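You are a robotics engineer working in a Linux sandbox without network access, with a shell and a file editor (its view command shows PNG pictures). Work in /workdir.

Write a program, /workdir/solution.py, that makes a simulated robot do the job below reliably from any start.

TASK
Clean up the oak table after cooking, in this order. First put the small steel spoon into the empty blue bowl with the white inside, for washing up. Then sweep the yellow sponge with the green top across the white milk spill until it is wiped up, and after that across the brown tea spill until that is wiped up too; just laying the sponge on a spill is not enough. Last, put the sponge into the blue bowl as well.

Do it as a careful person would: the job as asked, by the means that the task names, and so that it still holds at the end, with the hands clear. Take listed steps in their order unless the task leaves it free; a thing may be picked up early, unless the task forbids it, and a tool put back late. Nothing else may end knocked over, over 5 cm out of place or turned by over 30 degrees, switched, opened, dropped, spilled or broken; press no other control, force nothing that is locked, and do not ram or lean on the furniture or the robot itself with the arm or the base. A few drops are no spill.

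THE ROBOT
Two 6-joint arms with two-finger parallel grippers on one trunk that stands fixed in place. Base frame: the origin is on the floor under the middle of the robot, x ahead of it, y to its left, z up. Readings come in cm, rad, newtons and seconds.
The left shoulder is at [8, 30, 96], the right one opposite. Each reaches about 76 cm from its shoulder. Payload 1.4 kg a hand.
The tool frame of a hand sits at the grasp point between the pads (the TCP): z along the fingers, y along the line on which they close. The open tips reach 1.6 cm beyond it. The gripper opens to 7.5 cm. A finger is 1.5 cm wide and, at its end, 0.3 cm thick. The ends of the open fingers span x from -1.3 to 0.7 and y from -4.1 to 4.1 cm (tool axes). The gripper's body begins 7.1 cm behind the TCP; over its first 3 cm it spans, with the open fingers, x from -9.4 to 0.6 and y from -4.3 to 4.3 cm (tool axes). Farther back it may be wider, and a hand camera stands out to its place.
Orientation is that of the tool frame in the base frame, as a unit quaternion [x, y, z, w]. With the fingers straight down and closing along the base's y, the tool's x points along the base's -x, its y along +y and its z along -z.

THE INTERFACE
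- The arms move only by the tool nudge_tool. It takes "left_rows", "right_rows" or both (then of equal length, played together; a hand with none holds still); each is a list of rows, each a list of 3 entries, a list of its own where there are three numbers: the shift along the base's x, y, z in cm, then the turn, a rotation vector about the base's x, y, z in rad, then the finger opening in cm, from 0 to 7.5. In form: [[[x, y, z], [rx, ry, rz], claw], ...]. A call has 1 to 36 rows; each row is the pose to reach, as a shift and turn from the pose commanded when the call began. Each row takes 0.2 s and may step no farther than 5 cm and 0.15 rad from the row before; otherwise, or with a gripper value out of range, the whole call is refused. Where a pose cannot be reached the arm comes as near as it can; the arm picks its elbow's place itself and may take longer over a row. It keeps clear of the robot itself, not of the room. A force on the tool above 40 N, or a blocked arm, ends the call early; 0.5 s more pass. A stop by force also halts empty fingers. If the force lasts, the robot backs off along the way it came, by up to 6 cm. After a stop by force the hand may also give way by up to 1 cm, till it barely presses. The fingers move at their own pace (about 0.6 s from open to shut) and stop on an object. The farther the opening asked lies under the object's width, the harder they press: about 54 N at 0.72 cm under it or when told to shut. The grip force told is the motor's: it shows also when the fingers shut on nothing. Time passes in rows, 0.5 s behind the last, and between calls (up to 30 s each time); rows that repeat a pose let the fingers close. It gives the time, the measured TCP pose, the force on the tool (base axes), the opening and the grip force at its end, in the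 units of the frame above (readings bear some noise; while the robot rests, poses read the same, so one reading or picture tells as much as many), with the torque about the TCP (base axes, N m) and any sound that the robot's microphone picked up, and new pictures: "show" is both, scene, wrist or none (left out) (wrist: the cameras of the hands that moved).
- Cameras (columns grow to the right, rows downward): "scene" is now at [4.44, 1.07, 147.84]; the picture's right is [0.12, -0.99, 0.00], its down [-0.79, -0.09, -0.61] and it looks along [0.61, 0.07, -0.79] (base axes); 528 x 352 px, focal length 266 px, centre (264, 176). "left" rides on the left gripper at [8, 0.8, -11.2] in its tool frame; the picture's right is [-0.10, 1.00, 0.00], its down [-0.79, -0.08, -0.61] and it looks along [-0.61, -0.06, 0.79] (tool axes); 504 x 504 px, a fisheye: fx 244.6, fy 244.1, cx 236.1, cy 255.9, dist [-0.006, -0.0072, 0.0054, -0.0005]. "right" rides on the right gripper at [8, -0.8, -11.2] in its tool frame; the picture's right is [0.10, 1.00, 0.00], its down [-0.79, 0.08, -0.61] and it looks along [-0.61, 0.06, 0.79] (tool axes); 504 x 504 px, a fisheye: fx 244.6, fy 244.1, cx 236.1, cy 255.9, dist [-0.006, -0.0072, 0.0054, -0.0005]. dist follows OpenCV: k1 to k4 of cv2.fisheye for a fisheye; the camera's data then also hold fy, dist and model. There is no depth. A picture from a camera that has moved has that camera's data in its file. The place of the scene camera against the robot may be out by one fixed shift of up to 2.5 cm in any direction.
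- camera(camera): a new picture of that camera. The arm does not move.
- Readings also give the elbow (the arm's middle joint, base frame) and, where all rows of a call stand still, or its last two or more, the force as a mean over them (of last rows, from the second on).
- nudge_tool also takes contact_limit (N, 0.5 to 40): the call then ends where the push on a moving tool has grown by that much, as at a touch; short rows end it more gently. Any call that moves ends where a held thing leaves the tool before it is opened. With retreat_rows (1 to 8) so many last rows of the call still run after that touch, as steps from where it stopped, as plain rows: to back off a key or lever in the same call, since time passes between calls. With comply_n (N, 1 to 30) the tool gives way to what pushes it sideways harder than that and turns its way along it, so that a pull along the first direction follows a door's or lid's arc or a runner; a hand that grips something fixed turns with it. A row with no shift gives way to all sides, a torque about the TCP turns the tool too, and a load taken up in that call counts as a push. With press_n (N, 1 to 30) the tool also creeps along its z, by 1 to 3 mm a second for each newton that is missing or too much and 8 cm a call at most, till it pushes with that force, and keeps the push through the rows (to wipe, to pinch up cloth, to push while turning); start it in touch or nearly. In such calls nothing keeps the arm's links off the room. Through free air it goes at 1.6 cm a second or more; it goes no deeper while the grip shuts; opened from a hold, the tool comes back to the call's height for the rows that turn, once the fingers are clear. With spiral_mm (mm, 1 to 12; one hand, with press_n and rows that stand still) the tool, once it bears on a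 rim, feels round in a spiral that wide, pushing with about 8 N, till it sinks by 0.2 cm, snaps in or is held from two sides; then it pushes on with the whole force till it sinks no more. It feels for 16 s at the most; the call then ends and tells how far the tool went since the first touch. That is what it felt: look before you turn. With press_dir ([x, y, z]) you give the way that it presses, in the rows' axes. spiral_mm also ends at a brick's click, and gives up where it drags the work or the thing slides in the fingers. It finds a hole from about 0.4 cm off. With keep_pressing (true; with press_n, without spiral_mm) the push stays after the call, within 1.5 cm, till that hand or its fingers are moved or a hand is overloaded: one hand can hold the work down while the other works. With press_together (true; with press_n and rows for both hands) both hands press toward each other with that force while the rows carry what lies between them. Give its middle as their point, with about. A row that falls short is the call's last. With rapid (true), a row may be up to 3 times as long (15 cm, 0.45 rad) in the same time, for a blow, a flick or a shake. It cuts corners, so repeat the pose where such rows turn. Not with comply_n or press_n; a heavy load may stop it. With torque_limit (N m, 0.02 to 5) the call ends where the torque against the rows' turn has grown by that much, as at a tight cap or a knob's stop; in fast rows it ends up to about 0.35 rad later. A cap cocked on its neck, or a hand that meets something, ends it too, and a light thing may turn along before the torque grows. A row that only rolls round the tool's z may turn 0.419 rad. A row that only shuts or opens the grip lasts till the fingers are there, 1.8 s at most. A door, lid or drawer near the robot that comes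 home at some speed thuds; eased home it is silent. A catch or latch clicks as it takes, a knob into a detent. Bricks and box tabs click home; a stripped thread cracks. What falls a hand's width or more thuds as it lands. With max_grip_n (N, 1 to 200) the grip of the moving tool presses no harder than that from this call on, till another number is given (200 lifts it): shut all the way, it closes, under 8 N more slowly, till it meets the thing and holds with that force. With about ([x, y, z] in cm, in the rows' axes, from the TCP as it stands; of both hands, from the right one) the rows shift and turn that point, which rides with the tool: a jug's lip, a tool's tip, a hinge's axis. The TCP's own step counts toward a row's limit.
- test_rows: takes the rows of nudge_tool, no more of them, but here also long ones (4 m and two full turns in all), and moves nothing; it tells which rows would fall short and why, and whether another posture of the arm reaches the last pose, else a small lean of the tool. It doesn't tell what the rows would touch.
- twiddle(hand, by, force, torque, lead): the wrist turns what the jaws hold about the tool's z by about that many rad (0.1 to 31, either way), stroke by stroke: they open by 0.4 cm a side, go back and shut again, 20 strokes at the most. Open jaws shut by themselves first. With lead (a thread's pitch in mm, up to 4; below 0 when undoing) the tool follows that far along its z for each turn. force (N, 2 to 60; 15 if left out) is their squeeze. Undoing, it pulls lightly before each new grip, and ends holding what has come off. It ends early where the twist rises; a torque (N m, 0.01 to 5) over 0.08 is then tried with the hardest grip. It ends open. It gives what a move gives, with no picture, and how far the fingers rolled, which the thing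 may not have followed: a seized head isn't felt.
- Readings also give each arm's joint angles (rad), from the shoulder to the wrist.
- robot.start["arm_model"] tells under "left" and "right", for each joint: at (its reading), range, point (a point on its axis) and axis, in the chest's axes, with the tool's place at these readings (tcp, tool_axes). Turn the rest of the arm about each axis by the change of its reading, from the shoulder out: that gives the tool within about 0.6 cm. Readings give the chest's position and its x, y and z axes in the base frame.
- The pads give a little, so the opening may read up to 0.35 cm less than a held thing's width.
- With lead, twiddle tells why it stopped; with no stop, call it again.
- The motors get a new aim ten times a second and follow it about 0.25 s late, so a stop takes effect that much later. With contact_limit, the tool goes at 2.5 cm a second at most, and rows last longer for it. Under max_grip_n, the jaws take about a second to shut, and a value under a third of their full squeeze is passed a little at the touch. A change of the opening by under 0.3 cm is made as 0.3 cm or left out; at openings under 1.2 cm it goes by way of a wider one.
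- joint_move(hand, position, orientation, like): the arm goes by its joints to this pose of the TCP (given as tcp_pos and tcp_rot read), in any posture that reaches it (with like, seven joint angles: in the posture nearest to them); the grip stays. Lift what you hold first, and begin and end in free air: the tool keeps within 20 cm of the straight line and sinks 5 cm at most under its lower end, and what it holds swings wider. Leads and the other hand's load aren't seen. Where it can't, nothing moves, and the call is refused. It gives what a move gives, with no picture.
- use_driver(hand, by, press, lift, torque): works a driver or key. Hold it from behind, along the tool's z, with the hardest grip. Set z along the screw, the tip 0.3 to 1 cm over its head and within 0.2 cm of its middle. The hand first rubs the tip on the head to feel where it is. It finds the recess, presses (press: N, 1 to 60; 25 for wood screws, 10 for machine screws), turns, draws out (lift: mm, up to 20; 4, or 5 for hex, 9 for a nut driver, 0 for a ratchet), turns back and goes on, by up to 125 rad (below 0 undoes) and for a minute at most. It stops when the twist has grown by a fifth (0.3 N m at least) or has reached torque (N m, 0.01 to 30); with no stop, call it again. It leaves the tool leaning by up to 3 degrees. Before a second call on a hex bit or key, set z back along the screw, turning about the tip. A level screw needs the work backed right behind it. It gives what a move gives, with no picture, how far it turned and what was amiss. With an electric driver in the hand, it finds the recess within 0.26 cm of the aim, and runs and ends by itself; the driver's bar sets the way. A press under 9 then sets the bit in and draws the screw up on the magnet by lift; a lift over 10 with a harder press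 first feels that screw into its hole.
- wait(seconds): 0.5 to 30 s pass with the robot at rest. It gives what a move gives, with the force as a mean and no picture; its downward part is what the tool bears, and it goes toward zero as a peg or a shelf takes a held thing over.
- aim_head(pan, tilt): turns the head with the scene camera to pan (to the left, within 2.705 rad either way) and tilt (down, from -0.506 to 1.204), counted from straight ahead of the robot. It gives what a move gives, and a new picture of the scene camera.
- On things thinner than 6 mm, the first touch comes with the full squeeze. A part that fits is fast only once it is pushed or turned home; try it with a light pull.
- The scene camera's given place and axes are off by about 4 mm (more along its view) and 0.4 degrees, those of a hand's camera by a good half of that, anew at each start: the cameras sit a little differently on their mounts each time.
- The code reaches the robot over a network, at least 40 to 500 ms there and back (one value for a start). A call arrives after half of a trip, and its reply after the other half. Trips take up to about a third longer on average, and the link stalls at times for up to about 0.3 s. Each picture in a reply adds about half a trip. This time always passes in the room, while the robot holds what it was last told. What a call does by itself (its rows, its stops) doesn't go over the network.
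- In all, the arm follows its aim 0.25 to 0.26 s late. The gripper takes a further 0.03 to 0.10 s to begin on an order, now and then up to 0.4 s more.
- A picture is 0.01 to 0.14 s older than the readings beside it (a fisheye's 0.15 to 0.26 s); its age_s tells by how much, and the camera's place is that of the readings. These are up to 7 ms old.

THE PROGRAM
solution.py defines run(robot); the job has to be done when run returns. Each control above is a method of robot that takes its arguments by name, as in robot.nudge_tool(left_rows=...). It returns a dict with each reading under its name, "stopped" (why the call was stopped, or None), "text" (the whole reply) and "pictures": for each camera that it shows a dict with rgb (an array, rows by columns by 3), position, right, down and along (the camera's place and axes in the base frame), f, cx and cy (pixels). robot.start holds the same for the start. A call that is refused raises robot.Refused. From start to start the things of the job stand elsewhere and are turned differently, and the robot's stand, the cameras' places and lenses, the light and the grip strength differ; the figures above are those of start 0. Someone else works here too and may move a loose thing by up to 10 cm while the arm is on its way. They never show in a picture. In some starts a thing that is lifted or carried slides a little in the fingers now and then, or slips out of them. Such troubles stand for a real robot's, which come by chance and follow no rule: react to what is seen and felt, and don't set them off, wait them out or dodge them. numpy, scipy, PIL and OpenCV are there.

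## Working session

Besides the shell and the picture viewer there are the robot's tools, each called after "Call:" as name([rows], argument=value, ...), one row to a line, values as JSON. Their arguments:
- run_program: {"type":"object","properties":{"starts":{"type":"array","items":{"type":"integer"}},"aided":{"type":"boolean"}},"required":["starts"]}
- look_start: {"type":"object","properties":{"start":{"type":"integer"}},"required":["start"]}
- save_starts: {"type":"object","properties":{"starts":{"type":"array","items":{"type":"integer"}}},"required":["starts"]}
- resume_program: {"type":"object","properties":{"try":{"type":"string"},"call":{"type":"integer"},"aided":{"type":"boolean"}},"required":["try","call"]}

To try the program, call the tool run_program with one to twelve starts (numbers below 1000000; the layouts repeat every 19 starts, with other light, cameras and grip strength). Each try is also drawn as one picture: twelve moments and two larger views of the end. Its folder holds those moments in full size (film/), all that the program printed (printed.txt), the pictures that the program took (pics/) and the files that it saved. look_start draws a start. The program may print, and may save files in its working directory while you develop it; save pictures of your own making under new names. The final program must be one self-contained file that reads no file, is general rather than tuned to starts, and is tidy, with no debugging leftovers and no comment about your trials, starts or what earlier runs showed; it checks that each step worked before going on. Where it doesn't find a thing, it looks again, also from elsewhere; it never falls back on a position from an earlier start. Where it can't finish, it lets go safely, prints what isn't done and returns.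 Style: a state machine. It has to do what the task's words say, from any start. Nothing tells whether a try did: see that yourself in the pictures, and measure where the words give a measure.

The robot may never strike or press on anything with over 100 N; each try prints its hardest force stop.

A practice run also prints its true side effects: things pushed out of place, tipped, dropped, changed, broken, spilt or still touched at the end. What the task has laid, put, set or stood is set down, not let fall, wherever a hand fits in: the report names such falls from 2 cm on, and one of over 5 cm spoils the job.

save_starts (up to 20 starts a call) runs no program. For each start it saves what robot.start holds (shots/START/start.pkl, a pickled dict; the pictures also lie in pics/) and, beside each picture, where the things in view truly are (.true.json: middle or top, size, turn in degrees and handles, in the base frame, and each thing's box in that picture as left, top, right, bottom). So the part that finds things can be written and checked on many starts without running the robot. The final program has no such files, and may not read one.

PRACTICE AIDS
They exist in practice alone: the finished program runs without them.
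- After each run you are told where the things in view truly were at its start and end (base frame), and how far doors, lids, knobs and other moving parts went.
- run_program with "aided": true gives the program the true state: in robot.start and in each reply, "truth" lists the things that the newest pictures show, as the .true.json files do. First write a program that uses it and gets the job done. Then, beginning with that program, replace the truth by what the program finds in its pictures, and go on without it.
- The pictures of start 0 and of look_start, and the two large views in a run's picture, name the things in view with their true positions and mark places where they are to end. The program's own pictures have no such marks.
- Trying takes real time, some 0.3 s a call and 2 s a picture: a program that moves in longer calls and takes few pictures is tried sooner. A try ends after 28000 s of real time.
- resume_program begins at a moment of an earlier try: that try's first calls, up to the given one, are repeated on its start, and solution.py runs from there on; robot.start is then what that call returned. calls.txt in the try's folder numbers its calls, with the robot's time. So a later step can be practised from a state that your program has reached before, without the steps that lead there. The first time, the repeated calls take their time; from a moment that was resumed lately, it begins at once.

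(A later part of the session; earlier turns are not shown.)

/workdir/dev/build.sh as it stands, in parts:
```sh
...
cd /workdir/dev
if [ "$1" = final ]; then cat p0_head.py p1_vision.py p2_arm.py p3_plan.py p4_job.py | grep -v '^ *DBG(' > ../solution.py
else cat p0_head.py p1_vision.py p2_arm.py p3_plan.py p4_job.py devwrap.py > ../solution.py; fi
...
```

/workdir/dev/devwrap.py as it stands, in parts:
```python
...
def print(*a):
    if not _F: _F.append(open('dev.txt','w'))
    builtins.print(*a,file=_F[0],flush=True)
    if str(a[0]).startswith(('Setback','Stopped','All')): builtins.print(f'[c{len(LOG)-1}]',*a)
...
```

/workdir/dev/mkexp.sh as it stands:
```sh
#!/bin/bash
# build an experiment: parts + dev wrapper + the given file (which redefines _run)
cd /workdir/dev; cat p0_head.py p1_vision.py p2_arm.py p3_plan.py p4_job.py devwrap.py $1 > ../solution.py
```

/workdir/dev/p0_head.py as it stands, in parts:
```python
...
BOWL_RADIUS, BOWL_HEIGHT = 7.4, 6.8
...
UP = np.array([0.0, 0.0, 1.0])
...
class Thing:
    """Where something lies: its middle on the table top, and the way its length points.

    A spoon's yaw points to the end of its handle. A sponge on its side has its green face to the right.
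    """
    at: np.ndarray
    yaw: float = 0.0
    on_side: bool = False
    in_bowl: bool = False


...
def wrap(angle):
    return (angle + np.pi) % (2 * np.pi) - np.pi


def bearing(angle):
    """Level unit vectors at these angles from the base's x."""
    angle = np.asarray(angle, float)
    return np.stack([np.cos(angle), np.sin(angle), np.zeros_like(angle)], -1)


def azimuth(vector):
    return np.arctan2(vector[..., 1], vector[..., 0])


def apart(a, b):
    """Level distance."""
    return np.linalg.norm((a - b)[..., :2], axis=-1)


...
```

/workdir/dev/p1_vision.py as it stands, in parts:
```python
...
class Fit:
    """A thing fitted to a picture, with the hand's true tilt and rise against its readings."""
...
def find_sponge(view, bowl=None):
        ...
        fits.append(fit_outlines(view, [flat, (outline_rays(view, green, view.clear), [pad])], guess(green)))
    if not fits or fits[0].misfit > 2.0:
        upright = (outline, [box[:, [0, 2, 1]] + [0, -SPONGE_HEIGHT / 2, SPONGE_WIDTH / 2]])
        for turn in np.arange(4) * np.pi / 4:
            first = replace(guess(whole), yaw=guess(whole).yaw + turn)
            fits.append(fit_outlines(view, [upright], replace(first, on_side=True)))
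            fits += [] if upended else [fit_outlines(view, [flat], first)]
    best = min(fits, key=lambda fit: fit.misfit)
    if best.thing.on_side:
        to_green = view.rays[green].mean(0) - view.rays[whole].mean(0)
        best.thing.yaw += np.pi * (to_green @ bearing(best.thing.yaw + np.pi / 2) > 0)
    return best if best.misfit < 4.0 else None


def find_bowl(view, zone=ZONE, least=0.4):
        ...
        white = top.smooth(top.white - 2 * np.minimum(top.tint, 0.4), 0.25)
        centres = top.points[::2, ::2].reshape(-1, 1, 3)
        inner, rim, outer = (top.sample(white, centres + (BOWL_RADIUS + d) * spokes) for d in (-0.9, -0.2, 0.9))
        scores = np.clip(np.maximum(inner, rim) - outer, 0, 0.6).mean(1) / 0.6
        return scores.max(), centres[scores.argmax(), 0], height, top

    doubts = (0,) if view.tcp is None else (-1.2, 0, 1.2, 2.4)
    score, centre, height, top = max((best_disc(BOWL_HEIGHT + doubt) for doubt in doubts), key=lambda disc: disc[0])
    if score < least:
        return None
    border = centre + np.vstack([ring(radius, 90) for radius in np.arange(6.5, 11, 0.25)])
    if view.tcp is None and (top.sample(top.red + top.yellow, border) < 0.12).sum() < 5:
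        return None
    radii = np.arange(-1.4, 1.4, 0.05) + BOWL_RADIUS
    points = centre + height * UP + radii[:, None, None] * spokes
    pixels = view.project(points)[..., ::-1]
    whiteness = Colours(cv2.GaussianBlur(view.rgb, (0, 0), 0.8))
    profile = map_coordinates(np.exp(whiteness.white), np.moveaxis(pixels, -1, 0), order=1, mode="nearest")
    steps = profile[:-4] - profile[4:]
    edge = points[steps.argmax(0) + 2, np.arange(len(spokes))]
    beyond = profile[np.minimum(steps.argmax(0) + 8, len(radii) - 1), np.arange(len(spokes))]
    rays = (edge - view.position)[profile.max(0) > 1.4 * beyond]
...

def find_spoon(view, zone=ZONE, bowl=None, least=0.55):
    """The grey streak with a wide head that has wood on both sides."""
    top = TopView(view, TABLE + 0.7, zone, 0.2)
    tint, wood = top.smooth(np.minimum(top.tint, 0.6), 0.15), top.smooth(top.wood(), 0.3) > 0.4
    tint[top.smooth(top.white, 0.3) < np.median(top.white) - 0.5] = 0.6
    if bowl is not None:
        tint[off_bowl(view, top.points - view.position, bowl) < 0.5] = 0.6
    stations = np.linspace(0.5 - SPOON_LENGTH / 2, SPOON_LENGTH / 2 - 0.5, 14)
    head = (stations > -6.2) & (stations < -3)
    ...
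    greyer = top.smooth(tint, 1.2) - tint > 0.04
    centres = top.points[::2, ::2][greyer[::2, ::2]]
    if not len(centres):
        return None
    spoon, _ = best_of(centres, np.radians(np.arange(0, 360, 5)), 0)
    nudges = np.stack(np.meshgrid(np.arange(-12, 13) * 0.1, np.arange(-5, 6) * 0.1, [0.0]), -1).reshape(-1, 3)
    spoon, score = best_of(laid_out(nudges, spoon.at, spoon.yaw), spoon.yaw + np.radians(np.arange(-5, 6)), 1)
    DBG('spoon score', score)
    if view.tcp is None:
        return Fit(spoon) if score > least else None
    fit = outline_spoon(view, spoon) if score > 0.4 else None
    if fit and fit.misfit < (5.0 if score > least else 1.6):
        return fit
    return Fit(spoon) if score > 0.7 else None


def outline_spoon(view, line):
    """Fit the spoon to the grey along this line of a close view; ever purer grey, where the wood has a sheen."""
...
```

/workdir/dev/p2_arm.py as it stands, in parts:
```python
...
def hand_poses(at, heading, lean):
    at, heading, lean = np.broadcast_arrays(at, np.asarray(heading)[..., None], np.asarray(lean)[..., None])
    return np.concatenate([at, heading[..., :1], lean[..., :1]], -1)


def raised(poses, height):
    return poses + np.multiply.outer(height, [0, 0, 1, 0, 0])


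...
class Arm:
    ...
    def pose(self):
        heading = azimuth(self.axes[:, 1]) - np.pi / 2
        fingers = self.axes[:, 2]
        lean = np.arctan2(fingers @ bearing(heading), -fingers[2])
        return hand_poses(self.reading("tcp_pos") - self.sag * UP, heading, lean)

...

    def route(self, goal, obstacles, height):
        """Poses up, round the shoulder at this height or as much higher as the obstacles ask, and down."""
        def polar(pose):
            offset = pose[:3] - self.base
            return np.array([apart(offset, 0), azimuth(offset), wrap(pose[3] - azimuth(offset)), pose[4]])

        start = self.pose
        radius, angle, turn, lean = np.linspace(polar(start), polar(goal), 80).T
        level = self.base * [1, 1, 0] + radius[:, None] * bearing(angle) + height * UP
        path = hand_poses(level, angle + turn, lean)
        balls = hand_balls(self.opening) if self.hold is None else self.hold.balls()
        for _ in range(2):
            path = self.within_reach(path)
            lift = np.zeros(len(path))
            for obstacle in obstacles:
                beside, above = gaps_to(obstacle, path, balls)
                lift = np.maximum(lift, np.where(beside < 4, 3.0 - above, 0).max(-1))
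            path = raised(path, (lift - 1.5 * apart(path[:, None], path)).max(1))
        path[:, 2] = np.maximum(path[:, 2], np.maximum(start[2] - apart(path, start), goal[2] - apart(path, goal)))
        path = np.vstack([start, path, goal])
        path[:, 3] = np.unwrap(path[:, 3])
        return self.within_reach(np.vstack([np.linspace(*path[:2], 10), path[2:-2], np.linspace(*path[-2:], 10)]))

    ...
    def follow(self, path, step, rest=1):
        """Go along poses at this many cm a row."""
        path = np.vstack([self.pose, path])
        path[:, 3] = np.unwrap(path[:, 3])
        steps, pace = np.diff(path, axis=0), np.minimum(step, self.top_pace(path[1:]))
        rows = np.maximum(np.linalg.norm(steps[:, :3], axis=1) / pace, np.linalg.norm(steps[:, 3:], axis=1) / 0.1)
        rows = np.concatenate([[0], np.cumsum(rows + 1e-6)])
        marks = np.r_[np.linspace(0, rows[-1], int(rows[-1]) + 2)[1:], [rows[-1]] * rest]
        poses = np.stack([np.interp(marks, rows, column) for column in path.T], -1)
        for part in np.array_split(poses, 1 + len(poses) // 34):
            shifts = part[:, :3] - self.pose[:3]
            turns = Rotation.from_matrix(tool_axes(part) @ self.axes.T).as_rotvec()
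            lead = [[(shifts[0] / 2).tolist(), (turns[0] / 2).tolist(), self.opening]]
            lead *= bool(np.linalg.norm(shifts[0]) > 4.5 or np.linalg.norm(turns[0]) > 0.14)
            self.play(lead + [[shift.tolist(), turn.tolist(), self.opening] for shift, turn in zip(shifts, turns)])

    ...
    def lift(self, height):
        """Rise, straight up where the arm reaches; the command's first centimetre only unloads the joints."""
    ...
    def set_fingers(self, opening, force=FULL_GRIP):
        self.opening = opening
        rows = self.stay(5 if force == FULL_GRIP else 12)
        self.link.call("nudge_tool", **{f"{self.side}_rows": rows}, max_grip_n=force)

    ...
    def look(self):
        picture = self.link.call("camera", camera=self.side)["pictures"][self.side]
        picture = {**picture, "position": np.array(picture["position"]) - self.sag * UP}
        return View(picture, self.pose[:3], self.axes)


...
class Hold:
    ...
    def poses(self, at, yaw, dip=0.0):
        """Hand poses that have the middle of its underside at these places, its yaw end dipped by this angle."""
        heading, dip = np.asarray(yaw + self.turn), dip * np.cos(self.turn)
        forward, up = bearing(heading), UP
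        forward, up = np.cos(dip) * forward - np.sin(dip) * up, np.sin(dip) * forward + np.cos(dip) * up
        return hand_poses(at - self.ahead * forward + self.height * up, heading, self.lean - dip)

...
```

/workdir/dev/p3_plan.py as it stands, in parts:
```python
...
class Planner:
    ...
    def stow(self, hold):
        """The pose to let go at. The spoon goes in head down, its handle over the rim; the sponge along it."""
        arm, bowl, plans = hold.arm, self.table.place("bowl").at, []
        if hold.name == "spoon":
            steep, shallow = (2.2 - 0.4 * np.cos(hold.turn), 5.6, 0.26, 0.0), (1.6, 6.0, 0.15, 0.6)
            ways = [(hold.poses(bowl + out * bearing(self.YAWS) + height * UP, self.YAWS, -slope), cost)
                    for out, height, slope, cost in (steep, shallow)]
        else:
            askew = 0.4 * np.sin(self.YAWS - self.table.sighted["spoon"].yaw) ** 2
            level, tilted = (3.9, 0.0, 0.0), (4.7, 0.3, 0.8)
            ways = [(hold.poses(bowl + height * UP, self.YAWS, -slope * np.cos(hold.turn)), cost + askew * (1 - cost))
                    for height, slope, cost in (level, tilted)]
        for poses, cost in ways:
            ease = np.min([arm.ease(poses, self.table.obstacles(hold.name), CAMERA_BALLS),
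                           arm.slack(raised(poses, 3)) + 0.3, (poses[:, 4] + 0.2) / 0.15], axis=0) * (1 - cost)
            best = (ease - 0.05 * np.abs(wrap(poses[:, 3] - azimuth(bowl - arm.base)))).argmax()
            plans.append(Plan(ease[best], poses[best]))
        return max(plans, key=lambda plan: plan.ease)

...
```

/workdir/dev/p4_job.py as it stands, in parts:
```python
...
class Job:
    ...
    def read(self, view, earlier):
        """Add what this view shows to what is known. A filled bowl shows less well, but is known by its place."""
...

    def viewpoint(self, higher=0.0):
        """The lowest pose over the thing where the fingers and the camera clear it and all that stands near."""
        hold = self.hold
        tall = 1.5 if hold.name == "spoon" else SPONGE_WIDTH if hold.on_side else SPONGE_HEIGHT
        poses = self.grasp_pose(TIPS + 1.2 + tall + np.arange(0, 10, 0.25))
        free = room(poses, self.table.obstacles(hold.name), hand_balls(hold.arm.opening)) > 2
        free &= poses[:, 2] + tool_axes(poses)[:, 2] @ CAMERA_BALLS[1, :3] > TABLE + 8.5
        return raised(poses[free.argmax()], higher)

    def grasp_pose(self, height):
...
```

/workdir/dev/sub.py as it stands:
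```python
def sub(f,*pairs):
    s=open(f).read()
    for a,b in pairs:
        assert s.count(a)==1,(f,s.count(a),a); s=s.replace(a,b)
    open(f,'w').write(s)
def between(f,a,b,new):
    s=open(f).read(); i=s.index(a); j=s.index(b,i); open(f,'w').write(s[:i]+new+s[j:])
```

```bash
cd /workdir/dev; cat > /tmp/s.py <<'E'
exec(open('sub.py').read())
sub('p1_vision.py',("""    if view.tcp is None:
        return Fit(spoon) if score > least else None
    fit = outline_spoon(view, spoon) if score > 0.4 else None
    if fit and fit.misfit < (5.0 if score > least else 1.6):
        return fit
    return Fit(spoon) if score > 0.7 else None
""","""    if score < least:
        return None
    if view.tcp is None:
        return Fit(spoon)
    return outline_spoon(view, spoon) or (Fit(spoon) if score > 0.7 else None)
"""),("bowl=None, least=0.55)","bowl=None, least=0.51)"),
("""    if best.thing.on_side:
        to_green = view.rays[green].mean(0) - view.rays[whole].mean(0)
        best.thing.yaw += np.pi * (to_green @ bearing(best.thing.yaw + np.pi / 2) > 0)
""",""))
sub('p0_head.py',("""    \"\"\"Where something lies: its middle on the table top, and the way its length points.

    A spoon's yaw points to the end of its handle. A sponge on its side has its green face to the right.
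    \"\"\"
""","""    \"\"\"Where something lies: its middle on the table top, and the way its length (a spoon's handle) points.\"\"\"
"""))
sub('p4_job.py',("""    def viewpoint(self, higher=0.0):""","""    def viewpoint(self, back=0.0):"""),
("""        return raised(poses[free.argmax()], higher)
""","""        pose = poses[free.argmax()]
        return pose + hand_poses(back * (UP - np.sin(pose[4]) * bearing(pose[3])), 0.0, 0.0)
"""))
E
python3 /tmp/s.py; ./build.sh; python3 ev.py s '036*'; python3 - <<'E'
import glob,cv2,numpy as np
d='/workdir/runs/036_start208'
S=sorted(glob.glob(d+'/pics/*_scene.png'))[-3:]
cv2.imwrite('/tmp/a.png',np.hstack([cv2.resize(cv2.imread(f)[110:220,230:440],None,fx=2.3,fy=2.3,interpolation=cv2.INTER_CUBIC) for f in S]))
E
```

```text
1405 ../solution.py
== 036_start208
   left {'milk': [0.1], 'tea': []} drift [0. 0.]
   hold sponge right turn 3.1 lean 40 along 0.0 skew 0.0 True
   left {'milk': [0.1], 'tea': [0.07000000029802322]} drift [-2.65 0.74]
   hold sponge right turn 3.1 lean 35 along 0.0 skew 0.0 True
   left {'milk': [0.1], 'tea': [0.07000000029802322]} drift [-2.65 0.74]
   All is done.
```

View /tmp/a.png

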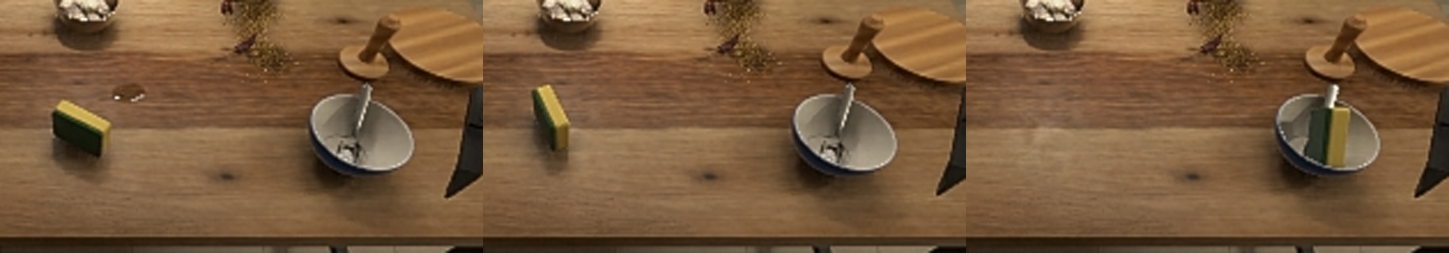

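Call:
run_program(starts=[208,207,227,226,228,229,230,231,232,233,235,239], aided=true)

```text
start 208: the program ran to its end; ended at 288 s after 154 calls; force stops 0; side effects: none; picture: runs/037_start208/film.png
truly, at the start (base frame, cm): steel spice spoon middle [35.1, 4.2, 85.6], turned 78.0 degrees; cereal bowl middle [46.8, -42.5, 88.4], turned -61.0 degrees; sponge middle [47.6, -5.5, 86.6]; salt cup middle [65.6, 35.2, 86.8], turned -90.0 degrees; red chilli powder cup middle [69.0, 28.3, 86.8], turned -90.0 degrees; round steel masala box middle [71.1, 34.3, 86.7], turned -90.0 degrees; turmeric cup middle [69.8, 41.1, 86.8], turned -90.0 degrees; coriander powder cup middle [75.7, 29.6, 86.8], turned -90.0 degrees; dry mango powder cup middle [75.6, 37.0, 86.8], turned -90.0 degrees; long dried red chilli middle [73.9, -31.5, 85.5], turned -90.0 degrees; wooden tikki presser middle [68.0, -53.5, 90.8], turned -90.0 degrees
truly, at the end (base frame, cm): steel spice spoon middle [49.6, -43.7, 89.6], turned -21.0 degrees; cereal bowl middle [46.8, -42.5, 88.4], turned -61.0 degrees; sponge middle [45.6, -42.1, 91.3]; salt cup middle [65.6, 35.2, 86.8], turned -90.0 degrees; wooden tikki presser middle [68.0, -53.5, 90.8], turned -90.0 degrees
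[c154] All is done.

start 207: the program ran to its end; ended at 123 s after 45 calls; force stops 0; side effects: sponge was laid on the spill, not wiped over it; picture: runs/037_start207/film.png
truly, at the start (base frame, cm): steel spice spoon middle [62.1, -11.0, 85.6], turned -2.0 degrees; cereal bowl middle [49.2, -25.5, 88.4], turned -9.0 degrees; sponge middle [40.8, 3.7, 86.6]; salt cup middle [70.6, 40.2, 86.8], turned -90.0 degrees; red chilli powder cup middle [74.0, 33.3, 86.8], turned -90.0 degrees; round steel masala box middle [76.1, 39.3, 86.7], turned -90.0 degrees; turmeric cup middle [74.8, 46.1, 86.8], turned -90.0 degrees; coriander powder cup middle [80.7, 34.6, 86.8], turned -90.0 degrees; dry mango powder cup middle [80.6, 42.0, 86.8], turned -90.0 degrees
truly, at the end (base frame, cm): steel spice spoon middle [47.9, -18.1, 85.6], turned 33.0 degrees; cereal bowl middle [49.2, -25.5, 88.4], turned -9.0 degrees; sponge middle [40.8, 3.7, 86.6]
[c27] Setback: the right hand does not see the spoon.
[c45] Stopped, since the spoon cannot be found. Not done: put the spoon into the bowl; wipe up the milk; wipe up the tea; put the sponge into the bowl.

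start 227: the program ran to its end; ended at 355 s after 184 calls; force stops 0; side effects: none; picture: runs/037_start227/film.png
truly, at the start (base frame, cm): steel spice spoon middle [35.1, 4.2, 85.6], turned 78.0 degrees; cereal bowl middle [46.8, -42.5, 88.4], turned -61.0 degrees; sponge middle [47.6, -5.5, 86.6]; salt cup middle [65.6, 35.2, 86.8], turned -90.0 degrees; red chilli powder cup middle [69.0, 28.3, 86.8], turned -90.0 degrees; round steel masala box middle [71.1, 34.3, 86.7], turned -90.0 degrees; turmeric cup middle [69.8, 41.1, 86.8], turned -90.0 degrees; coriander powder cup middle [75.7, 29.6, 86.8], turned -90.0 degrees; dry mango powder cup middle [75.6, 37.0, 86.8], turned -90.0 degrees; long dried red chilli middle [73.9, -31.5, 85.5], turned -90.0 degrees; wooden tikki presser middle [68.0, -53.5, 90.8], turned -90.0 degrees
truly, at the end (base frame, cm): steel spice spoon middle [44.1, -41.4, 89.6], turned 158.0 degrees; cereal bowl middle [46.8, -42.5, 88.4], turned -61.0 degrees; sponge middle [47.7, -42.4, 90.7]; salt cup middle [65.6, 35.2, 86.8], turned -90.0 degrees; wooden tikki presser middle [68.0, -53.5, 90.8], turned -90.0 degrees
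[c9] Setback: the spoon has moved.
[c184] All is done.

start 226: the program ran to its end; ended at 335 s after 164 calls; force stops 0; side effects: none; picture: runs/037_start226/film.png
truly, at the start (base frame, cm): steel spice spoon middle [62.1, -11.0, 85.6], turned -2.0 degrees; cereal bowl middle [49.2, -25.5, 88.4], turned -9.0 degrees; sponge middle [40.8, 3.7, 86.6]; salt cup middle [70.6, 40.2, 86.8], turned -90.0 degrees; red chilli powder cup middle [74.0, 33.3, 86.8], turned -90.0 degrees; round steel masala box middle [76.1, 39.3, 86.7], turned -90.0 degrees; turmeric cup middle [74.8, 46.1, 86.8], turned -90.0 degrees; coriander powder cup middle [80.7, 34.6, 86.8], turned -90.0 degrees; dry mango powder cup middle [80.6, 42.0, 86.8], turned -90.0 degrees
truly, at the end (base frame, cm): steel spice spoon middle [52.2, -24.9, 89.6], turned 10.0 degrees; cereal bowl middle [49.2, -25.5, 88.4], turned -8.0 degrees; sponge middle [49.3, -25.6, 90.3]
[c164] All is done.

start 228: the program ran to its end; ended at 511 s after 211 calls; force stops 0; side effects: none; picture: runs/037_start228/film.png
truly, at the start (base frame, cm): steel spice spoon middle [43.5, 3.7, 85.6], turned 16.0 degrees; cereal bowl middle [50.5, -25.2, 88.4], turned -78.0 degrees; sponge middle [48.3, 24.6, 86.6]; salt cup middle [70.6, 45.2, 86.8], turned -90.0 degrees; red chilli powder cup middle [74.0, 38.3, 86.8], turned -90.0 degrees; round steel masala box middle [76.1, 44.3, 86.7], turned -90.0 degrees; turmeric cup middle [74.8, 51.1, 86.8], turned -90.0 degrees; coriander powder cup middle [80.7, 39.6, 86.8], turned -90.0 degrees; dry mango powder cup middle [80.6, 47.0, 86.8], turned -90.0 degrees; wooden tikki presser middle [73.0, -43.5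, 90.8], turned -90.0 degrees
truly, at the end (base frame, cm): steel spice spoon middle [47.1, -26.1, 89.7], turned -162.0 degrees; cereal bowl middle [50.5, -25.2, 88.4], turned -78.0 degrees; sponge middle [50.8, -24.8, 90.4]
[c31] Setback: the spoon has moved.
[c60] Setback: the spoon met something on its way into the bowl.
[c211] All is done.

start 229: the program ran to its end; ended at 363 s after 180 calls; force stops 0; side effects: none; picture: runs/037_start229/film.png
truly, at the start (base frame, cm): steel spice spoon middle [42.8, -6.2, 85.6], turned -39.0 degrees; cereal bowl middle [51.2, -28.6, 88.4], turned -109.0 degrees; sponge middle [33.8, 10.6, 86.6]; salt cup middle [60.6, 40.2, 86.8], turned -90.0 degrees; red chilli powder cup middle [64.0, 33.3, 86.8], turned -90.0 degrees; round steel masala box middle [66.1, 39.3, 86.7], turned -90.0 degrees; turmeric cup middle [64.8, 46.1, 86.8], turned -90.0 degrees; coriander powder cup middle [70.7, 34.6, 86.8], turned -90.0 degrees; dry mango powder cup middle [70.6, 42.0, 86.8], turned -90.0 degrees; wooden tikki presser middle [63.0, -48.5, 90.8], turned -90.0 degrees; long dried red chilli middle [68.9, -26.5, 85.5], turned -90.0 degrees; boiled plump grey arbi middle [74.7, 3.4, 86.7]; hob's higher key middle [75.0, 57.5, 90.8], slid to -0.0 (shut 0.0, open 0.2)
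truly, at the end (base frame, cm): steel spice spoon middle [54.2, -28.5, 89.6], turned 5.0 degrees; cereal bowl middle [51.2, -28.6, 88.4], turned -109.0 degrees; sponge middle [51.3, -28.6, 90.3]; salt cup middle [60.6, 40.2, 86.8], turned -90.0 degrees; wooden tikki presser middle [63.0, -48.5, 90.8], turned -90.0 degrees; turmeric cup middle [64.8, 46.1, 86.8], turned -90.0 degrees; red chilli powder cup middle [64.0, 33.3, 86.8], turned -90.0 degrees; round steel masala box middle [66.1, 39.3, 86.7], turned -90.0 degrees
truly, parts that move: hob's higher key slides from 0 (shut) to 2 (open) mm: -0 at the start, -0 to -0 on the way, -0 at the end
[c9] Setback: the right hand does not see the spoon.
[c180] All is done.

start 230: the program ran to its end; ended at 279 s after 149 calls; force stops 0; side effects: none; picture: runs/037_start230/film.png
truly, at the start (base frame, cm): steel spice spoon middle [42.7, -1.5, 85.6], turned -88.0 degrees; cereal bowl middle [54.5, -30.2, 88.4], turned 159.0 degrees; sponge middle [44.7, 24.4, 86.6]; wooden tikki presser middle [73.0, -43.5, 90.8], turned -90.0 degrees; long dried red chilli middle [78.9, -21.5, 85.5], turned -90.0 degrees; salt cup middle [70.6, 45.2, 86.8], turned -90.0 degrees; red chilli powder cup middle [74.0, 38.3, 86.8], turned -90.0 degrees
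truly, at the end (base frame, cm): steel spice spoon middle [51.7, -30.0, 89.6], turned -178.0 degrees; cereal bowl middle [54.5, -30.2, 88.4], turned 159.0 degrees; sponge middle [55.2, -29.8, 90.6]
[c149] All is done.

start 231: the program ran to its end; ended at 312 s after 146 calls; force stops 0; side effects: none; picture: runs/037_start231/film.png
truly, at the start (base frame, cm): steel spice spoon middle [50.9, -16.4, 85.6], turned -53.0 degrees; cereal bowl middle [51.2, -34.6, 88.4], turned -33.0 degrees; sponge middle [44.0, 5.8, 86.6]; salt cup middle [65.6, 40.2, 86.8], turned -90.0 degrees; red chilli powder cup middle [69.0, 33.3, 86.8], turned -90.0 degrees; round steel masala box middle [71.1, 39.3, 86.7], turned -90.0 degrees; turmeric cup middle [69.8, 46.1, 86.8], turned -90.0 degrees; coriander powder cup middle [75.7, 34.6, 86.8], turned -90.0 degrees; dry mango powder cup middle [75.6, 42.0, 86.8], turned -90.0 degrees; wooden tikki presser middle [68.0, -48.5, 90.8], turned -90.0 degrees; long dried red chilli middle [73.9, -26.5, 85.5], turned -90.0 degrees
truly, at the end (base frame, cm): steel spice spoon middle [54.3, -35.0, 89.6], turned -8.0 degrees; cereal bowl middle [51.2, -34.6, 88.4], turned -33.0 degrees; sponge middle [51.2, -34.4, 90.3]; salt cup middle [65.6, 40.2, 86.8], turned -90.0 degrees; wooden tikki presser middle [68.0, -48.5, 90.8], turned -90.0 degrees
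[c146] All is done.

start 232: the program ran to its end; ended at 464 s after 221 calls; force stops 0; side effects: none; picture: runs/037_start232/film.png
truly, at the start (base frame, cm): steel spice spoon middle [38.1, -3.8, 85.6], turned -100.0 degrees; cereal bowl middle [51.9, -22.2, 88.4], turned -80.0 degrees; sponge middle [43.1, 15.6, 86.6]; salt cup middle [65.6, 45.2, 86.8], turned -90.0 degrees; red chilli powder cup middle [69.0, 38.3, 86.8], turned -90.0 degrees; round steel masala box middle [71.1, 44.3, 86.7], turned -90.0 degrees; turmeric cup middle [69.8, 51.1, 86.8], turned -90.0 degrees; coriander powder cup middle [75.7, 39.6, 86.8], turned -90.0 degrees; wooden tikki presser middle [68.0, -43.5, 90.8], turned -90.0 degrees; dry mango powder cup middle [75.6, 47.0, 86.8], turned -90.0 degrees; long dried red chilli middle [73.9, -21.5, 85.5], turned -90.0 degrees
truly, at the end (base frame, cm): steel spice spoon middle [49.3, -23.2, 89.5], turned -169.0 degrees; cereal bowl middle [51.9, -22.2, 88.4], turned -80.0 degrees; sponge middle [52.4, -22.3, 90.4]; salt cup middle [65.6, 45.2, 86.8], turned -90.0 degrees; wooden tikki presser middle [68.0, -43.5, 90.8], turned -90.0 degrees; red chilli powder cup middle [69.0, 38.3, 86.8], turned -90.0 degrees
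[c9] Setback: the spoon has moved.
[c30] Setback: the spoon slipped out of the right hand.
[c49] Setback: the spoon slipped out of the right hand.
[c67] Setback: the right hand missed the spoon.
[c221] All is done.

start 233: the program ran to its end; ended at 285 s after 157 calls; force stops 0; side effects: none; picture: runs/037_start233/film.png
truly, at the start (base frame, cm): steel spice spoon middle [44.3, -17.2, 85.6], turned 145.0 degrees; cereal bowl middle [58.0, -35.8, 88.4], turned -55.0 degrees; sponge middle [40.1, 5.9, 86.6]; salt cup middle [65.6, 35.2, 86.8], turned -90.0 degrees; red chilli powder cup middle [69.0, 28.3, 86.8], turned -90.0 degrees; round steel masala box middle [71.1, 34.3, 86.7], turned -90.0 degrees; turmeric cup middle [69.8, 41.1, 86.8], turned -90.0 degrees; long dried red chilli middle [73.9, -31.5, 85.5], turned -90.0 degrees; coriander powder cup middle [75.7, 29.6, 86.8], turned -90.0 degrees; dry mango powder cup middle [75.6, 37.0, 86.8], turned -90.0 degrees; wooden tikki presser middle [68.0, -53.5, 90.8], turned -90.0 degrees
truly, at the end (base frame, cm): steel spice spoon middle [55.3, -35.3, 89.5], turned 175.0 degrees; cereal bowl middle [58.0, -35.8, 88.4], turned -55.0 degrees; sponge middle [59.1, -35.6, 90.9]; salt cup middle [65.6, 35.2, 86.8], turned -90.0 degrees; wooden tikki presser middle [68.0, -53.5, 90.8], turned -90.0 degrees
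[c157] All is done.

start 235: the program ran to its end; ended at 295 s after 147 calls; force stops 0; side effects: none; picture: runs/037_start235/film.png
truly, at the start (base frame, cm): steel spice spoon middle [33.6, -15.2, 85.6], turned -82.0 degrees; cereal bowl middle [49.5, -13.8, 88.4], turned 71.0 degrees; sponge middle [40.4, 10.6, 86.6]; red chilli powder cup middle [64.0, 38.3, 86.8], turned -90.0 degrees; salt cup middle [60.6, 45.2, 86.8], turned -90.0 degrees; wooden tikki presser middle [63.0, -43.5, 90.8], turned -90.0 degrees; long dried red chilli middle [68.9, -21.5, 85.5], turned -90.0 degrees; round steel masala box middle [66.1, 44.3, 86.7], turned -90.0 degrees; coriander powder cup middle [70.7, 39.6, 86.8], turned -90.0 degrees; turmeric cup middle [64.8, 51.1, 86.8], turned -90.0 degrees; dry mango powder cup middle [70.6, 47.0, 86.8], turned -90.0 degrees; curled dried red chilli middle [79.3, -21.4, 85.7], turned -90.0 degrees; round wooden board middle [68.0, -61.0, 86.0], turned -70.0 degrees; boiled round knobbed arbi middle [77.5, 9.2, 88.4]; leaf-shaped steel bowl middle [78.0, 9.8, 87.6], turned -90.0 degrees; boiled oval cream arbi middle [80.3, 13.4, 87.1]
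truly, at the end (base frame, cm): steel spice spoon middle [47.1, -15.0, 89.5], turned -157.0 degrees; cereal bowl middle [49.5, -13.8, 88.4], turned 71.0 degrees; sponge middle [49.9, -14.0, 90.4]; salt cup middle [60.6, 45.2, 86.8], turned -90.0 degrees; wooden tikki presser middle [63.0, -43.5, 90.8], turned -90.0 degrees; red chilli powder cup middle [64.0, 38.3, 86.8], turned -90.0 degrees; turmeric cup middle [64.8, 51.1, 86.8], turned -90.0 degrees; round steel masala box middle [66.1, 44.3, 86.7], turned -90.0 degrees
[c147] All is done.

start 239: the program ran to its end; ended at 325 s after 149 calls; force stops 0; side effects: none; picture: runs/037_start239/film.png
truly, at the start (base frame, cm): steel spice spoon middle [42.1, 4.5, 85.5], turned 180.0 degrees; cereal bowl middle [51.4, -23.5, 88.4], turned -18.0 degrees; sponge middle [51.4, 16.9, 86.6]; red chilli powder cup middle [74.0, 48.3, 86.8], turned -90.0 degrees; salt cup middle [70.6, 55.2, 86.8], turned -90.0 degrees; wooden tikki presser middle [73.0, -33.5, 90.8], turned -90.0 degrees; round steel masala box middle [76.1, 54.3, 86.7], turned -90.0 degrees
truly, at the end (base frame, cm): steel spice spoon middle [47.9, -24.1, 89.7], turned -168.0 degrees; cereal bowl middle [51.4, -23.5, 88.4], turned -18.0 degrees; sponge middle [52.2, -23.6, 90.7]
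[c149] All is done.
```

```bash
cd /workdir/runs; cat 037_start207/dev.txt | grep -v "seen bowl\|seen sponge\|spills\|bowl score\|milk score\|tea score" | sed -n '20,75p' | cut -c1-120; python3 - <<'E'
import glob,cv2,numpy as np
d='/workdir/runs/037_start207'
S=[f for f in sorted(glob.glob(d+'/pics/*.png')) if '/000' not in f]; print([f.split('/')[-1] for f in S])
sc=[f for f in S if 'scene' in f]; h=[f for f in S if 'scene' not in f]
a=[cv2.resize(cv2.imread(f)[125:225,260:410],None,fx=2.5,fy=2.5,interpolation=cv2.INTER_CUBIC) for f in sc[:4]]
b=[cv2.resize(cv2.imread(f),(300,300),interpolation=cv2.INTER_AREA) for f in h[-5:]]
cv2.imwrite('/tmp/a.png',np.vstack([np.hstack(a),np.hstack(b)]))
E
```

```text
    c10 t27.4 r n2 d[-0.3  0.  -1.8] -> [ 64.09 -10.7   88.36] h-3 l44 F[-9.0, -4.4, -1.9] j0.94 op4.5 g0.1  
    c11 t28.5 r n1 d[ 0.3  0.1 -0.6] -> [ 64.42 -10.63  87.72] h-3 l45 F[-1.2, -0.3, -0.3] j0.98 op4.5 g0.1  
    c12 t31.0 r n8 P d[0 0 0] -> [ 64.63 -10.62  87.35] h-3 l46 F[5.4, 2.9, 4.9] j1.01 op4.5 g0.0  
    c13 t36.4 r n12 d[0 0 0] -> [ 64.73 -10.65  87.34] h-4 l47 F[3.2, 2.1, 3.3] j1.02 op1.29 g7.3  
    c14 t38.2 r n5 d[0 0 0] -> [ 64.77 -10.64  87.35] h-4 l47 F[4.6, 3.2, 2.6] j1.03 op1.23 g50.7  
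    c15 t39.6 r n3 d[0.  0.  3.2] -> [ 64.3  -10.87  88.5 ] h-4 l45 F[-7.9, -3.3, -2.5] j0.97 op1.23 g51.3  
    c16 t40.9 r n2 d[0.  0.  1.5] -> [ 64.55 -10.75  90.43] h-4 l45 F[-3.1, -1.0, -3.1] j0.90 op1.23 g51.3  
STATE set_down call 16 spoon
    c17 t43.4 r n8 d[-13.6   2.6  -0.6] -> [50.91 -8.33 90.09] h19 l45 F[4.6, 2.4, 0.4] j1.78 op1.23 g50.5  
    c18 t44.7 r n2 d[ 0.   0.2 -1.9] -> [51.15 -7.96 89.58] h21 l47 F[2.0, 1.2, 2.7] j1.82 op1.23 g51.1  
    c19 t47.1 r n8 P d[0 0 0] -> [51.17 -8.   87.21] h21 l47 F[-0.1, 0.3, 4.1] j1.86 op1.23 g50.7  
    c20 t49.2 r n5 d[0 0 0] -> [51.14 -7.94 87.22] h21 l47 F[0.5, 0.4, 2.2] j1.86 op4.53 g0.4  
    c21 t51.4 r n7 d[0. 0. 6.] -> [50.86 -8.04 91.6 ] h21 l46 F[0.3, 0.5, -3.1] j1.77 op4.53 g0.1  
STATE survey call 21 spoon
    c22 t55.8 r n18 d[-22.9 -37.   12.2] -> [ 27.96 -45.03 104.28] h-28 l17 F[1.7, -0.1, -1.9] j1.66 op4.53 g0.1  
  # changed 0.0
  # spoon score 0.81
  seen spoon [47.74 -8.22] 24   err [-1.06  1.18] z85.6
  hold spoon right turn 0.0 lean 20 along 2.3 skew 0.0 True
STATE pick call 23 spoon
    c24 t64.5 r n24 d[ 21.4  36.3 -11. ] -> [49.49 -8.65 93.11] h24 l20 F[10.0, 6.4, 2.4] j1.05 op7.5 g0.0  
  # spoon score 0.69
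  # look spoon [ 47.92 -14.2 ] 33.54 tilt 2.62 rise -0.11 sag 0.0 misfit 1.27
  look c25 spoon moved 5.1 err [-0.18  2.2 ] z85.6
    c26 t69.1 r n5 d[-0.8 -5.   6.2] -> [ 48.56 -13.52  98.95] h33 l20 F[1.2, 1.1, -1.1] j0.99 op7.5 g0.1  
  # spoon score 0.34
Setback: the right hand does not see the spoon.
STATE recover call 27 spoon
STATE survey call 27 spoon
    c28 t73.7 r n14 d[-20.6 -31.5   4. ] -> [ 28.38 -44.86 103.41] h-28 l18 F[0.0, 0.7, -2.2] j1.71 op7.5 g0.0  
  # changed 0.0
  # spoon score 0.51
  # changed 0.01
  # spoon score 0.52
  # changed 0.0
  # spoon score 0.5
  # changed 0.0
  # spoon score 0.52
  # changed 0.01
  # spoon score 0.49
    c34 t92.5 l n13 d[ 10.1 -30.1   4. ] -> [ 37.9   15.   107.16] h-26 l21 F[0.1, 0.3, 0.3] j1.23 op7.5 g0.0  
  # changed 0.66
  # spoon score 0.37
    c36 t98.9 l n21 d[ 2.8 -8.1 -0.2] -> [ 42.49   5.69 106.71] h-33 l23 F[4.9, -2.0, 1.5] j0.70 op7.5 g0.1  
    c37 t100.7 l n5 d[-1.8  1.2  0.3] -> [ 40.33   7.14 106.78] h-34 l20 F[6.1, -3.1, 1.8] j0.82 op7.5 g0.0  
  # changed 0.66
  # spoon score 0.24
    c39 t106.1 l n16 d[-12.3  37.9  -3.8] -> [ 26.68  45.79 102.77] h29 l13 F[1.7, 0.5, -2.0] j1.69 op7.5 g0.1  
    c40 t107.3 l n2 d[ 1.3 -0.8  0.2] -> [ 27.99  45.08 103.58] h28 l18 F[2.3, 2.4, 2.4] j1.70 op7.5 g0.0  
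    c41 t110.8 r n13 d[ 9.6 29.9  3.4] -> [ 37.51 -15.14 107.32] h25 l21 F[-2.3, -2.2, -2.9] j1.23 op7.5 g0.1  
  # changed 0.11
  # spoon score 0.38
    c43 t117.3 r n21 d[ 3.2  8.3 -0.3] -> [ 41.3   -6.76 106.4 ] h33 l19 F[2.6, 0.9, 0.9] j0.70 op7.5 g0.0  
  # changed 0.82
  # spoon score 0.54
    c45 t122.7 r n17 d[-13.3 -38.2  -3.4] -> [ 27.57 -45.11 103.05] h-28 l17 F[0.4, 0.6, -2.0] j1.72 op7.5 g0.2  
['004_scene.png', '007_right.png', '011_right.png', '031_scene.png', '034_right.png', '036_right.png', '039_scene.png', '040_scene.png', '041_scene.png', '042_scene.png', '043_scene.png', '045_left.png', '050_left.png', '055_right.png', '058_right.png']
```

View /tmp/a.png

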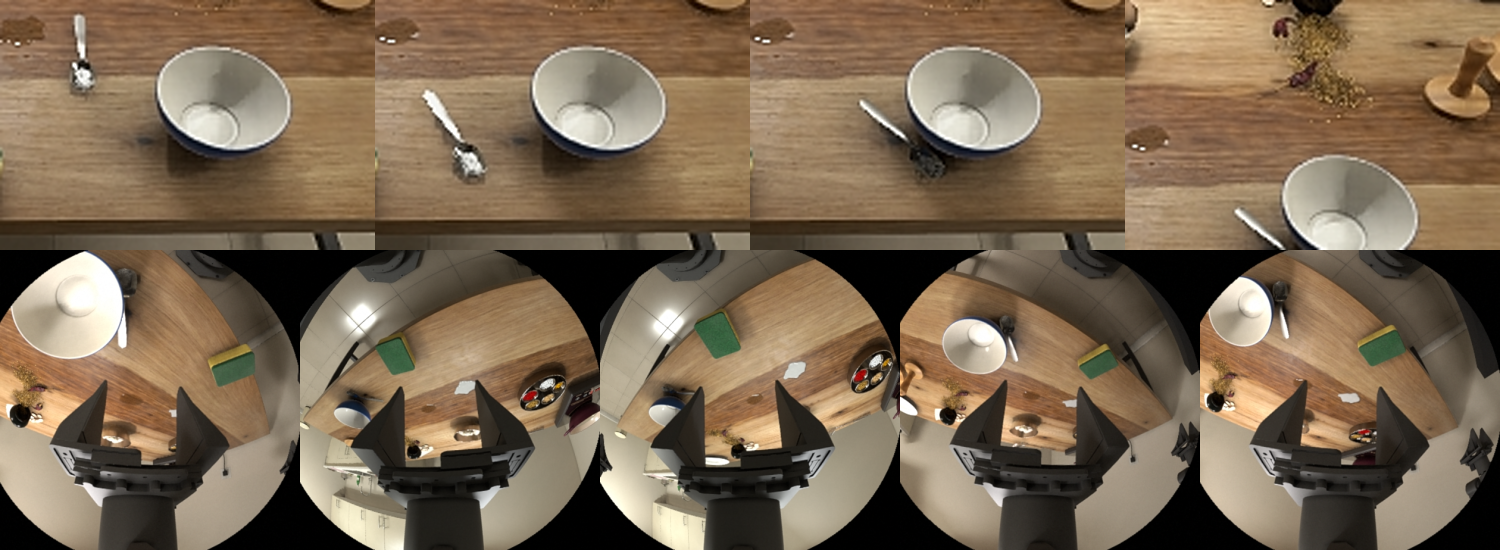

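```bash
cd /workdir/runs; python3 ../dev/t51.py | sed -n '11,16p'; echo 208; awk '/STATE pick/{c++} c==2' 037_start208/dev.txt | head -17 | cut -c1-125; echo 228; awk '/STATE over_bowl/{c++} c>=1' 037_start228/dev.txt | grep -v "seen sponge\|spills\|bowl score\|milk score\|tea score" | head -34 | cut -c1-125; grep hold 037_start228/dev.txt
```

```text
034_start208 [87.62  1.15 44.    2.01  2.62  4.72  3.  ]
037_start208 [87.5   0.33 34.    1.5   2.74  8.45  4.  ]
036_start208 [87.25  0.29 35.    1.23  2.83  6.02  3.  ]
037_start208 [87.25  0.44 30.    1.37  2.83  4.95  3.  ]
037_start208 [87.2   0.08 42.    2.03  3.07  4.56  4.  ]
021_start64 [85.59  1.14 44.    2.05  4.06  5.06  3.  ]
208
STATE pick call 31 milk
    c32 t67.1 r n15 d[15.5 36.8 -7.9] -> [43.61 -8.3  96.43] h26 l46 F[1.1, -0.2, 2.9] j1.95 op7.46 g0.0  
  # look sponge [47.15 -5.83] 27.17 tilt 4.41 rise -0.88 sag 0.0 misfit 0.62
  look c33 sponge moved 0.9 err [-0.45 -0.33] z86.6
    c34 t68.6 r n3 d[ 1.8  1.6 -1.6] -> [45.04 -7.16 94.27] h26 l45 F[-4.2, -3.7, -1.6] j1.91 op7.46 g0.1  
    c35 t69.6 r n2 d[ 0.3  0.4 -1.1] -> [45.55 -6.59 93.52] h27 l45 F[-1.1, -2.0, 1.1] j1.91 op7.46 g0.2  
    c36 t70.8 r n3 d[-0.2 -0.2 -2. ] -> [45.49 -6.59 91.69] h27 l46 F[-0.6, -0.9, 1.3] j1.96 op7.46 g0.1  
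  # look sponge [47.18 -5.95] 27.46 tilt 4.56 rise -0.64 sag 0.0 misfit 0.95
  look c37 sponge moved 0.1 err [-0.42 -0.45] z86.6
STATE grip call 37 milk
    c38 t72.0 r n2 d[-0.1 -0.3 -1.9] -> [45.61 -6.59 90.07] h27 l46 F[0.8, 0.6, 2.7] j2.00 op7.46 g0.5  
    c39 t73.2 r n3 d[-0.2 -0.3 -2.3] -> [45.7  -6.29 88.6 ] h28 l47 F[-1.8, -0.3, 3.9] j2.04 op7.46 g0.5  
    c40 t74.1 r n2 d[-0.3 -0.6 -0.8] -> [45.34 -6.77 87.56] h28 l45 F[-0.7, 0.0, 2.6] j2.04 op7.46 g0.0  
    c41 t76.3 r n8 P d[0 0 0] -> [45.23 -6.91 87.2 ] h28 l44 F[-1.9, 0.1, 6.0] j2.05 op7.44 g0.2  
    c42 t77.3 r n2 d[0. 0. 1.] -> [45.22 -6.93 87.3 ] h28 l44 F[2.8, 1.9, -0.7] j2.05 op7.46 g0.1  
    c43 t78.2 r n2 d[0.  0.  0.4] -> [45.21 -6.95 87.31] h28 l44 F[-0.4, 0.9, -0.9] j2.04 op7.46 g0.2  
    c44 t79.2 r n2 d[0.  0.  0.3] -> [45.17 -7.01 87.34] h27 l44 F[0.0, 1.7, -3.3] j2.04 op7.46 g0.3  
228
STATE over_bowl call 50 spoon
    c51 t139.5 r n22 d[  3.8 -11.3   8.2] -> [ 48.93 -16.18  96.4 ] h-42 l10 F[10.2, 3.0, 2.6] j0.73 op1.06 g54.3  
    c52 t145.0 r n22 d[-7.9 -7.4  2.8] -> [ 41.2  -23.78  99.49] h-100 l11 F[4.4, 1.4, 0.9] j1.35 op1.06 g53.8  
    c53 t148.5 r n13 d[ 6.9  1.5 -0.3] -> [ 47.58 -22.38  99.59] h-101 l-4 F[-5.1, 0.2, -2.7] j1.08 op1.06 g53.9  
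  # look bowl [ 50.63 -26.16] 1.14 tilt 4.83 rise 0.44 sag -0.24 misfit 0.24
  look c54 bowl moved 1.0 err [ 0.13 -0.96] z88.4
STATE stow call 54 spoon
    c55 t151.3 r n28 d[ 2.1 -7.9 -1. ] -> [ 48.06 -23.32  99.01] h-115 l-5 F[3.4, 0.8, 0.1] j1.19 op1.06 g53.7  ['right hand 
    c56 t152.5 r n25 d[ 1.6 -7.  -0.4] -> [ 48.08 -23.46  99.02] h-116 l-5 F[4.6, 0.0, 1.3] j1.19 op1.06 g53.5  ['right hand 
    c57 t153.7 r n25 d[ 1.6 -6.8 -0.4] -> [ 48.08 -23.54  98.98] h-116 l-5 F[4.3, 0.5, 1.6] j1.19 op1.06 g53.6  ['right hand 
    c58 t154.9 r n24 d[ 3.1 -6.8 -1.5] -> [ 48.07 -23.61  98.99] h-116 l-5 F[3.2, 0.8, 0.1] j1.19 op1.06 g54.2  ['right hand 
    c59 t156.1 r n25 d[ 3.1 -6.7 -1.5] -> [ 48.13 -23.74  99.  ] h-116 l-5 F[1.8, 0.5, -0.7] j1.19 op1.06 g54.0  ['right hand
    c60 t157.2 r n25 d[ 3.  -6.6 -1.5] -> [ 48.11 -23.81  98.99] h-116 l-5 F[4.7, -0.3, 1.2] j1.19 op1.06 g53.6  ['right hand
Setback: the spoon met something on its way into the bowl.
STATE recover call 60 spoon
    c61 t162.6 r n22 d[-12.4  -1.8   1.2] -> [ 36.02 -25.76 100.43] h-116 l-5 F[4.5, 0.5, 1.5] j1.76 op1.06 g54.2  
STATE set_down call 61 spoon
    c62 t168.6 r n24 d[ 10.1  15.3 -11.6] -> [ 45.87 -10.49  89.49] h-1 l10 F[1.3, -0.8, 1.0] j1.18 op1.06 g54.0  
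    c63 t169.9 r n2 d[ 0.2  0.  -1.2] -> [ 46.07 -10.43  88.41] h-0 l10 F[0.2, -1.1, 2.0] j1.19 op1.06 g53.9  
    c64 t171.4 r n2 d[ 0.  -0.  -1.3] -> [ 46.21 -10.35  87.08] h0 l10 F[4.7, 1.9, 2.4] j1.22 op1.06 g54.0  
    c65 t174.1 r n8 P d[0 0 0] -> [ 46.13 -10.37  86.7 ] h0 l10 F[4.0, 1.4, 5.1] j1.23 op1.06 g54.4  
    c66 t176.2 r n5 d[0 0 0] -> [ 46.15 -11.14  86.68] h0 l10 F[1.8, -0.4, 5.0] j1.23 op4.52 g0.1  
    c67 t178.6 r n7 d[0. 0. 6.] -> [ 45.96 -10.71  90.78] h1 l9 F[-0.7, -0.6, -2.0] j1.10 op4.55 g0.1  
STATE survey call 67 spoon
    c68 t185.4 r n29 d[-18.  -34.3  12. ] -> [ 28.21 -44.73 103.24] h-29 l17 F[2.5, -0.4, -0.6] j1.71 op4.55 g0.0  
  # changed 0.0
  # spoon score 0.85
  seen bowl [ 51.5 -23.7] -5   err [1.  1.5] z88.4
  seen spoon [49.8  -8.02] 186   err [2.   1.18] z85.6
  hold spoon right turn 3.1 lean 25 along 2.3 skew 0.0 True
STATE pick call 69 spoon
    c70 t192.7 r n15 d[16.  33.8 -9.9] -> [ 44.28 -10.72  94.23] h6 l26 F[0.8, -0.1, 1.8] j1.56 op7.49 g0.0  
  # spoon score 0.7
  # look spoon [48.54 -9.75] 182.38 tilt 6.95 rise 0.69 sag 0.0 misfit 0.85
  hold spoon left turn 0.0 lean 25 along 2.3 skew 0.0 False
  hold spoon right turn 3.1 lean 35 along 2.3 skew 0.0 True
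  hold spoon right turn 3.1 lean 10 along 2.3 skew 0.0 True
  hold spoon right turn 3.1 lean 25 along 2.3 skew 0.0 True
  hold sponge left turn 3.1 lean 40 along 0.0 skew 0.0 True
  hold sponge left turn 3.1 lean 45 along 0.0 skew 0.0 True
  hold sponge right turn 3.1 lean 30 along 0.0 skew 0.0 True
```

```bash
cd /workdir/dev; cat > /tmp/s.py <<'E'
exec(open('sub.py').read())
sub('p2_arm.py',("""        path = np.vstack([start, path, goal])
        path[:, 3] = np.unwrap(path[:, 3])
""","""        path = self.unwound(np.vstack([start, path, goal]))
"""),("""        path = np.vstack([self.pose, path])
        path[:, 3] = np.unwrap(path[:, 3])
""","""        path = self.unwound(np.vstack([self.pose, path]))
"""),("""    def route(self, goal""","""    def unwound(self, poses):
        \"\"\"The poses with their headings counted from the arm's own line, so that no turn goes round the back.\"\"\"
        out = azimuth(poses[..., :3] - self.base)
        return hand_poses(poses[..., :3], out + wrap(poses[..., 3] - out), poses[..., 4])

    def route(self, goal"""),
("""            offset = pose[:3] - self.base
""","""            offset = pose[:3] - self.base
"""))
sub('p3_plan.py',("""        for poses, cost in ways:
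""","""        arrived = arm.hold is not None and apart(arm.pose[:3], bowl) < BOWL_RADIUS
        facing, weight = (arm.pose[3], 0.3) if arrived else (azimuth(bowl - arm.base), 0.05)
        for poses, cost in ways:
"""),("(ease - 0.05 * np.abs(wrap(poses[:, 3] - azimuth(bowl - arm.base)))).argmax()","(ease - weight * np.abs(wrap(poses[:, 3] - facing))).argmax()"))
E
python3 /tmp/s.py; cat > x1.py <<'E'

def _run(robot):
    j=Job(robot); a=j.arms[1]; a.look()
    for o in (6.5,5.5,4.5,0):
        a.set_fingers(o,8); a.look()
    a.lift(3); a.look()
E
./mkexp.sh x1.py; sed -n '/STATE grip call 37/,/STATE wipe/p' ../runs/037_start208/dev.txt | tail -5 | cut -c1-125; grep -h " n12 " ../runs/037_start2[23]*/dev.txt | grep -o "op[0-9.]* g[0-9.]*" | grep "op[345]" | tr '\n' ' '
```

```text
    c44 t79.2 r n2 d[0.  0.  0.3] -> [45.17 -7.01 87.34] h27 l44 F[0.0, 1.7, -3.3] j2.04 op7.46 g0.3  
    c45 t80.2 r n2 d[0.  0.  0.3] -> [44.95 -7.17 87.37] h27 l43 F[0.3, -0.4, -3.2] j2.04 op7.46 g0.1  
    c46 t86.3 r n12 d[0 0 0] -> [44.76 -7.46 87.28] h27 l42 F[1.9, 1.7, 0.0] j2.03 op3.07 g5.0  
    c47 t87.5 r n3 d[0.  0.  3.2] -> [44.5  -7.63 90.03] h28 l42 F[0.0, 0.1, -2.6] j1.98 op3.07 g4.7  
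STATE wipe call 47 milk
op4.93 g5.2 op4.93 g4.7 op5.18 g4.7 op5.08 g5.3 op5.08 g5.7 op4.92 g4.6 op4.86 g4.9 op5.17 g4.6 op5.18 g4.8 op4.88 g4.9 op5.18 g5.0 op5.18 g4.9 op5.19 g5.0 op5.19 g4.9 op3.72 g9.0 op5.21 g5.1 op4.95 g5.4 op5.06 g5.1 op4.82 g5.8 op5.06 g5.3 op5.06 g5.1 op5.14 g4.8 op5.09 g4.9 op5.14 g4.4 op4.82 g5.2 op5.18 g5.2 op5.18 g4.5 op5.17 g4.4 op4.58 g5.2 op4.58 g4.8 op3.82 g6.8 op5.04 g4.5 op4.82 g5.7 op4.99 g4.7 op4.68 g5.7 op4.57 g5.6 op5.15 g5.5 op5.17 g5.0 op4.83 g4.9 op5.17 g5.0 op4.89 g6.4 
```

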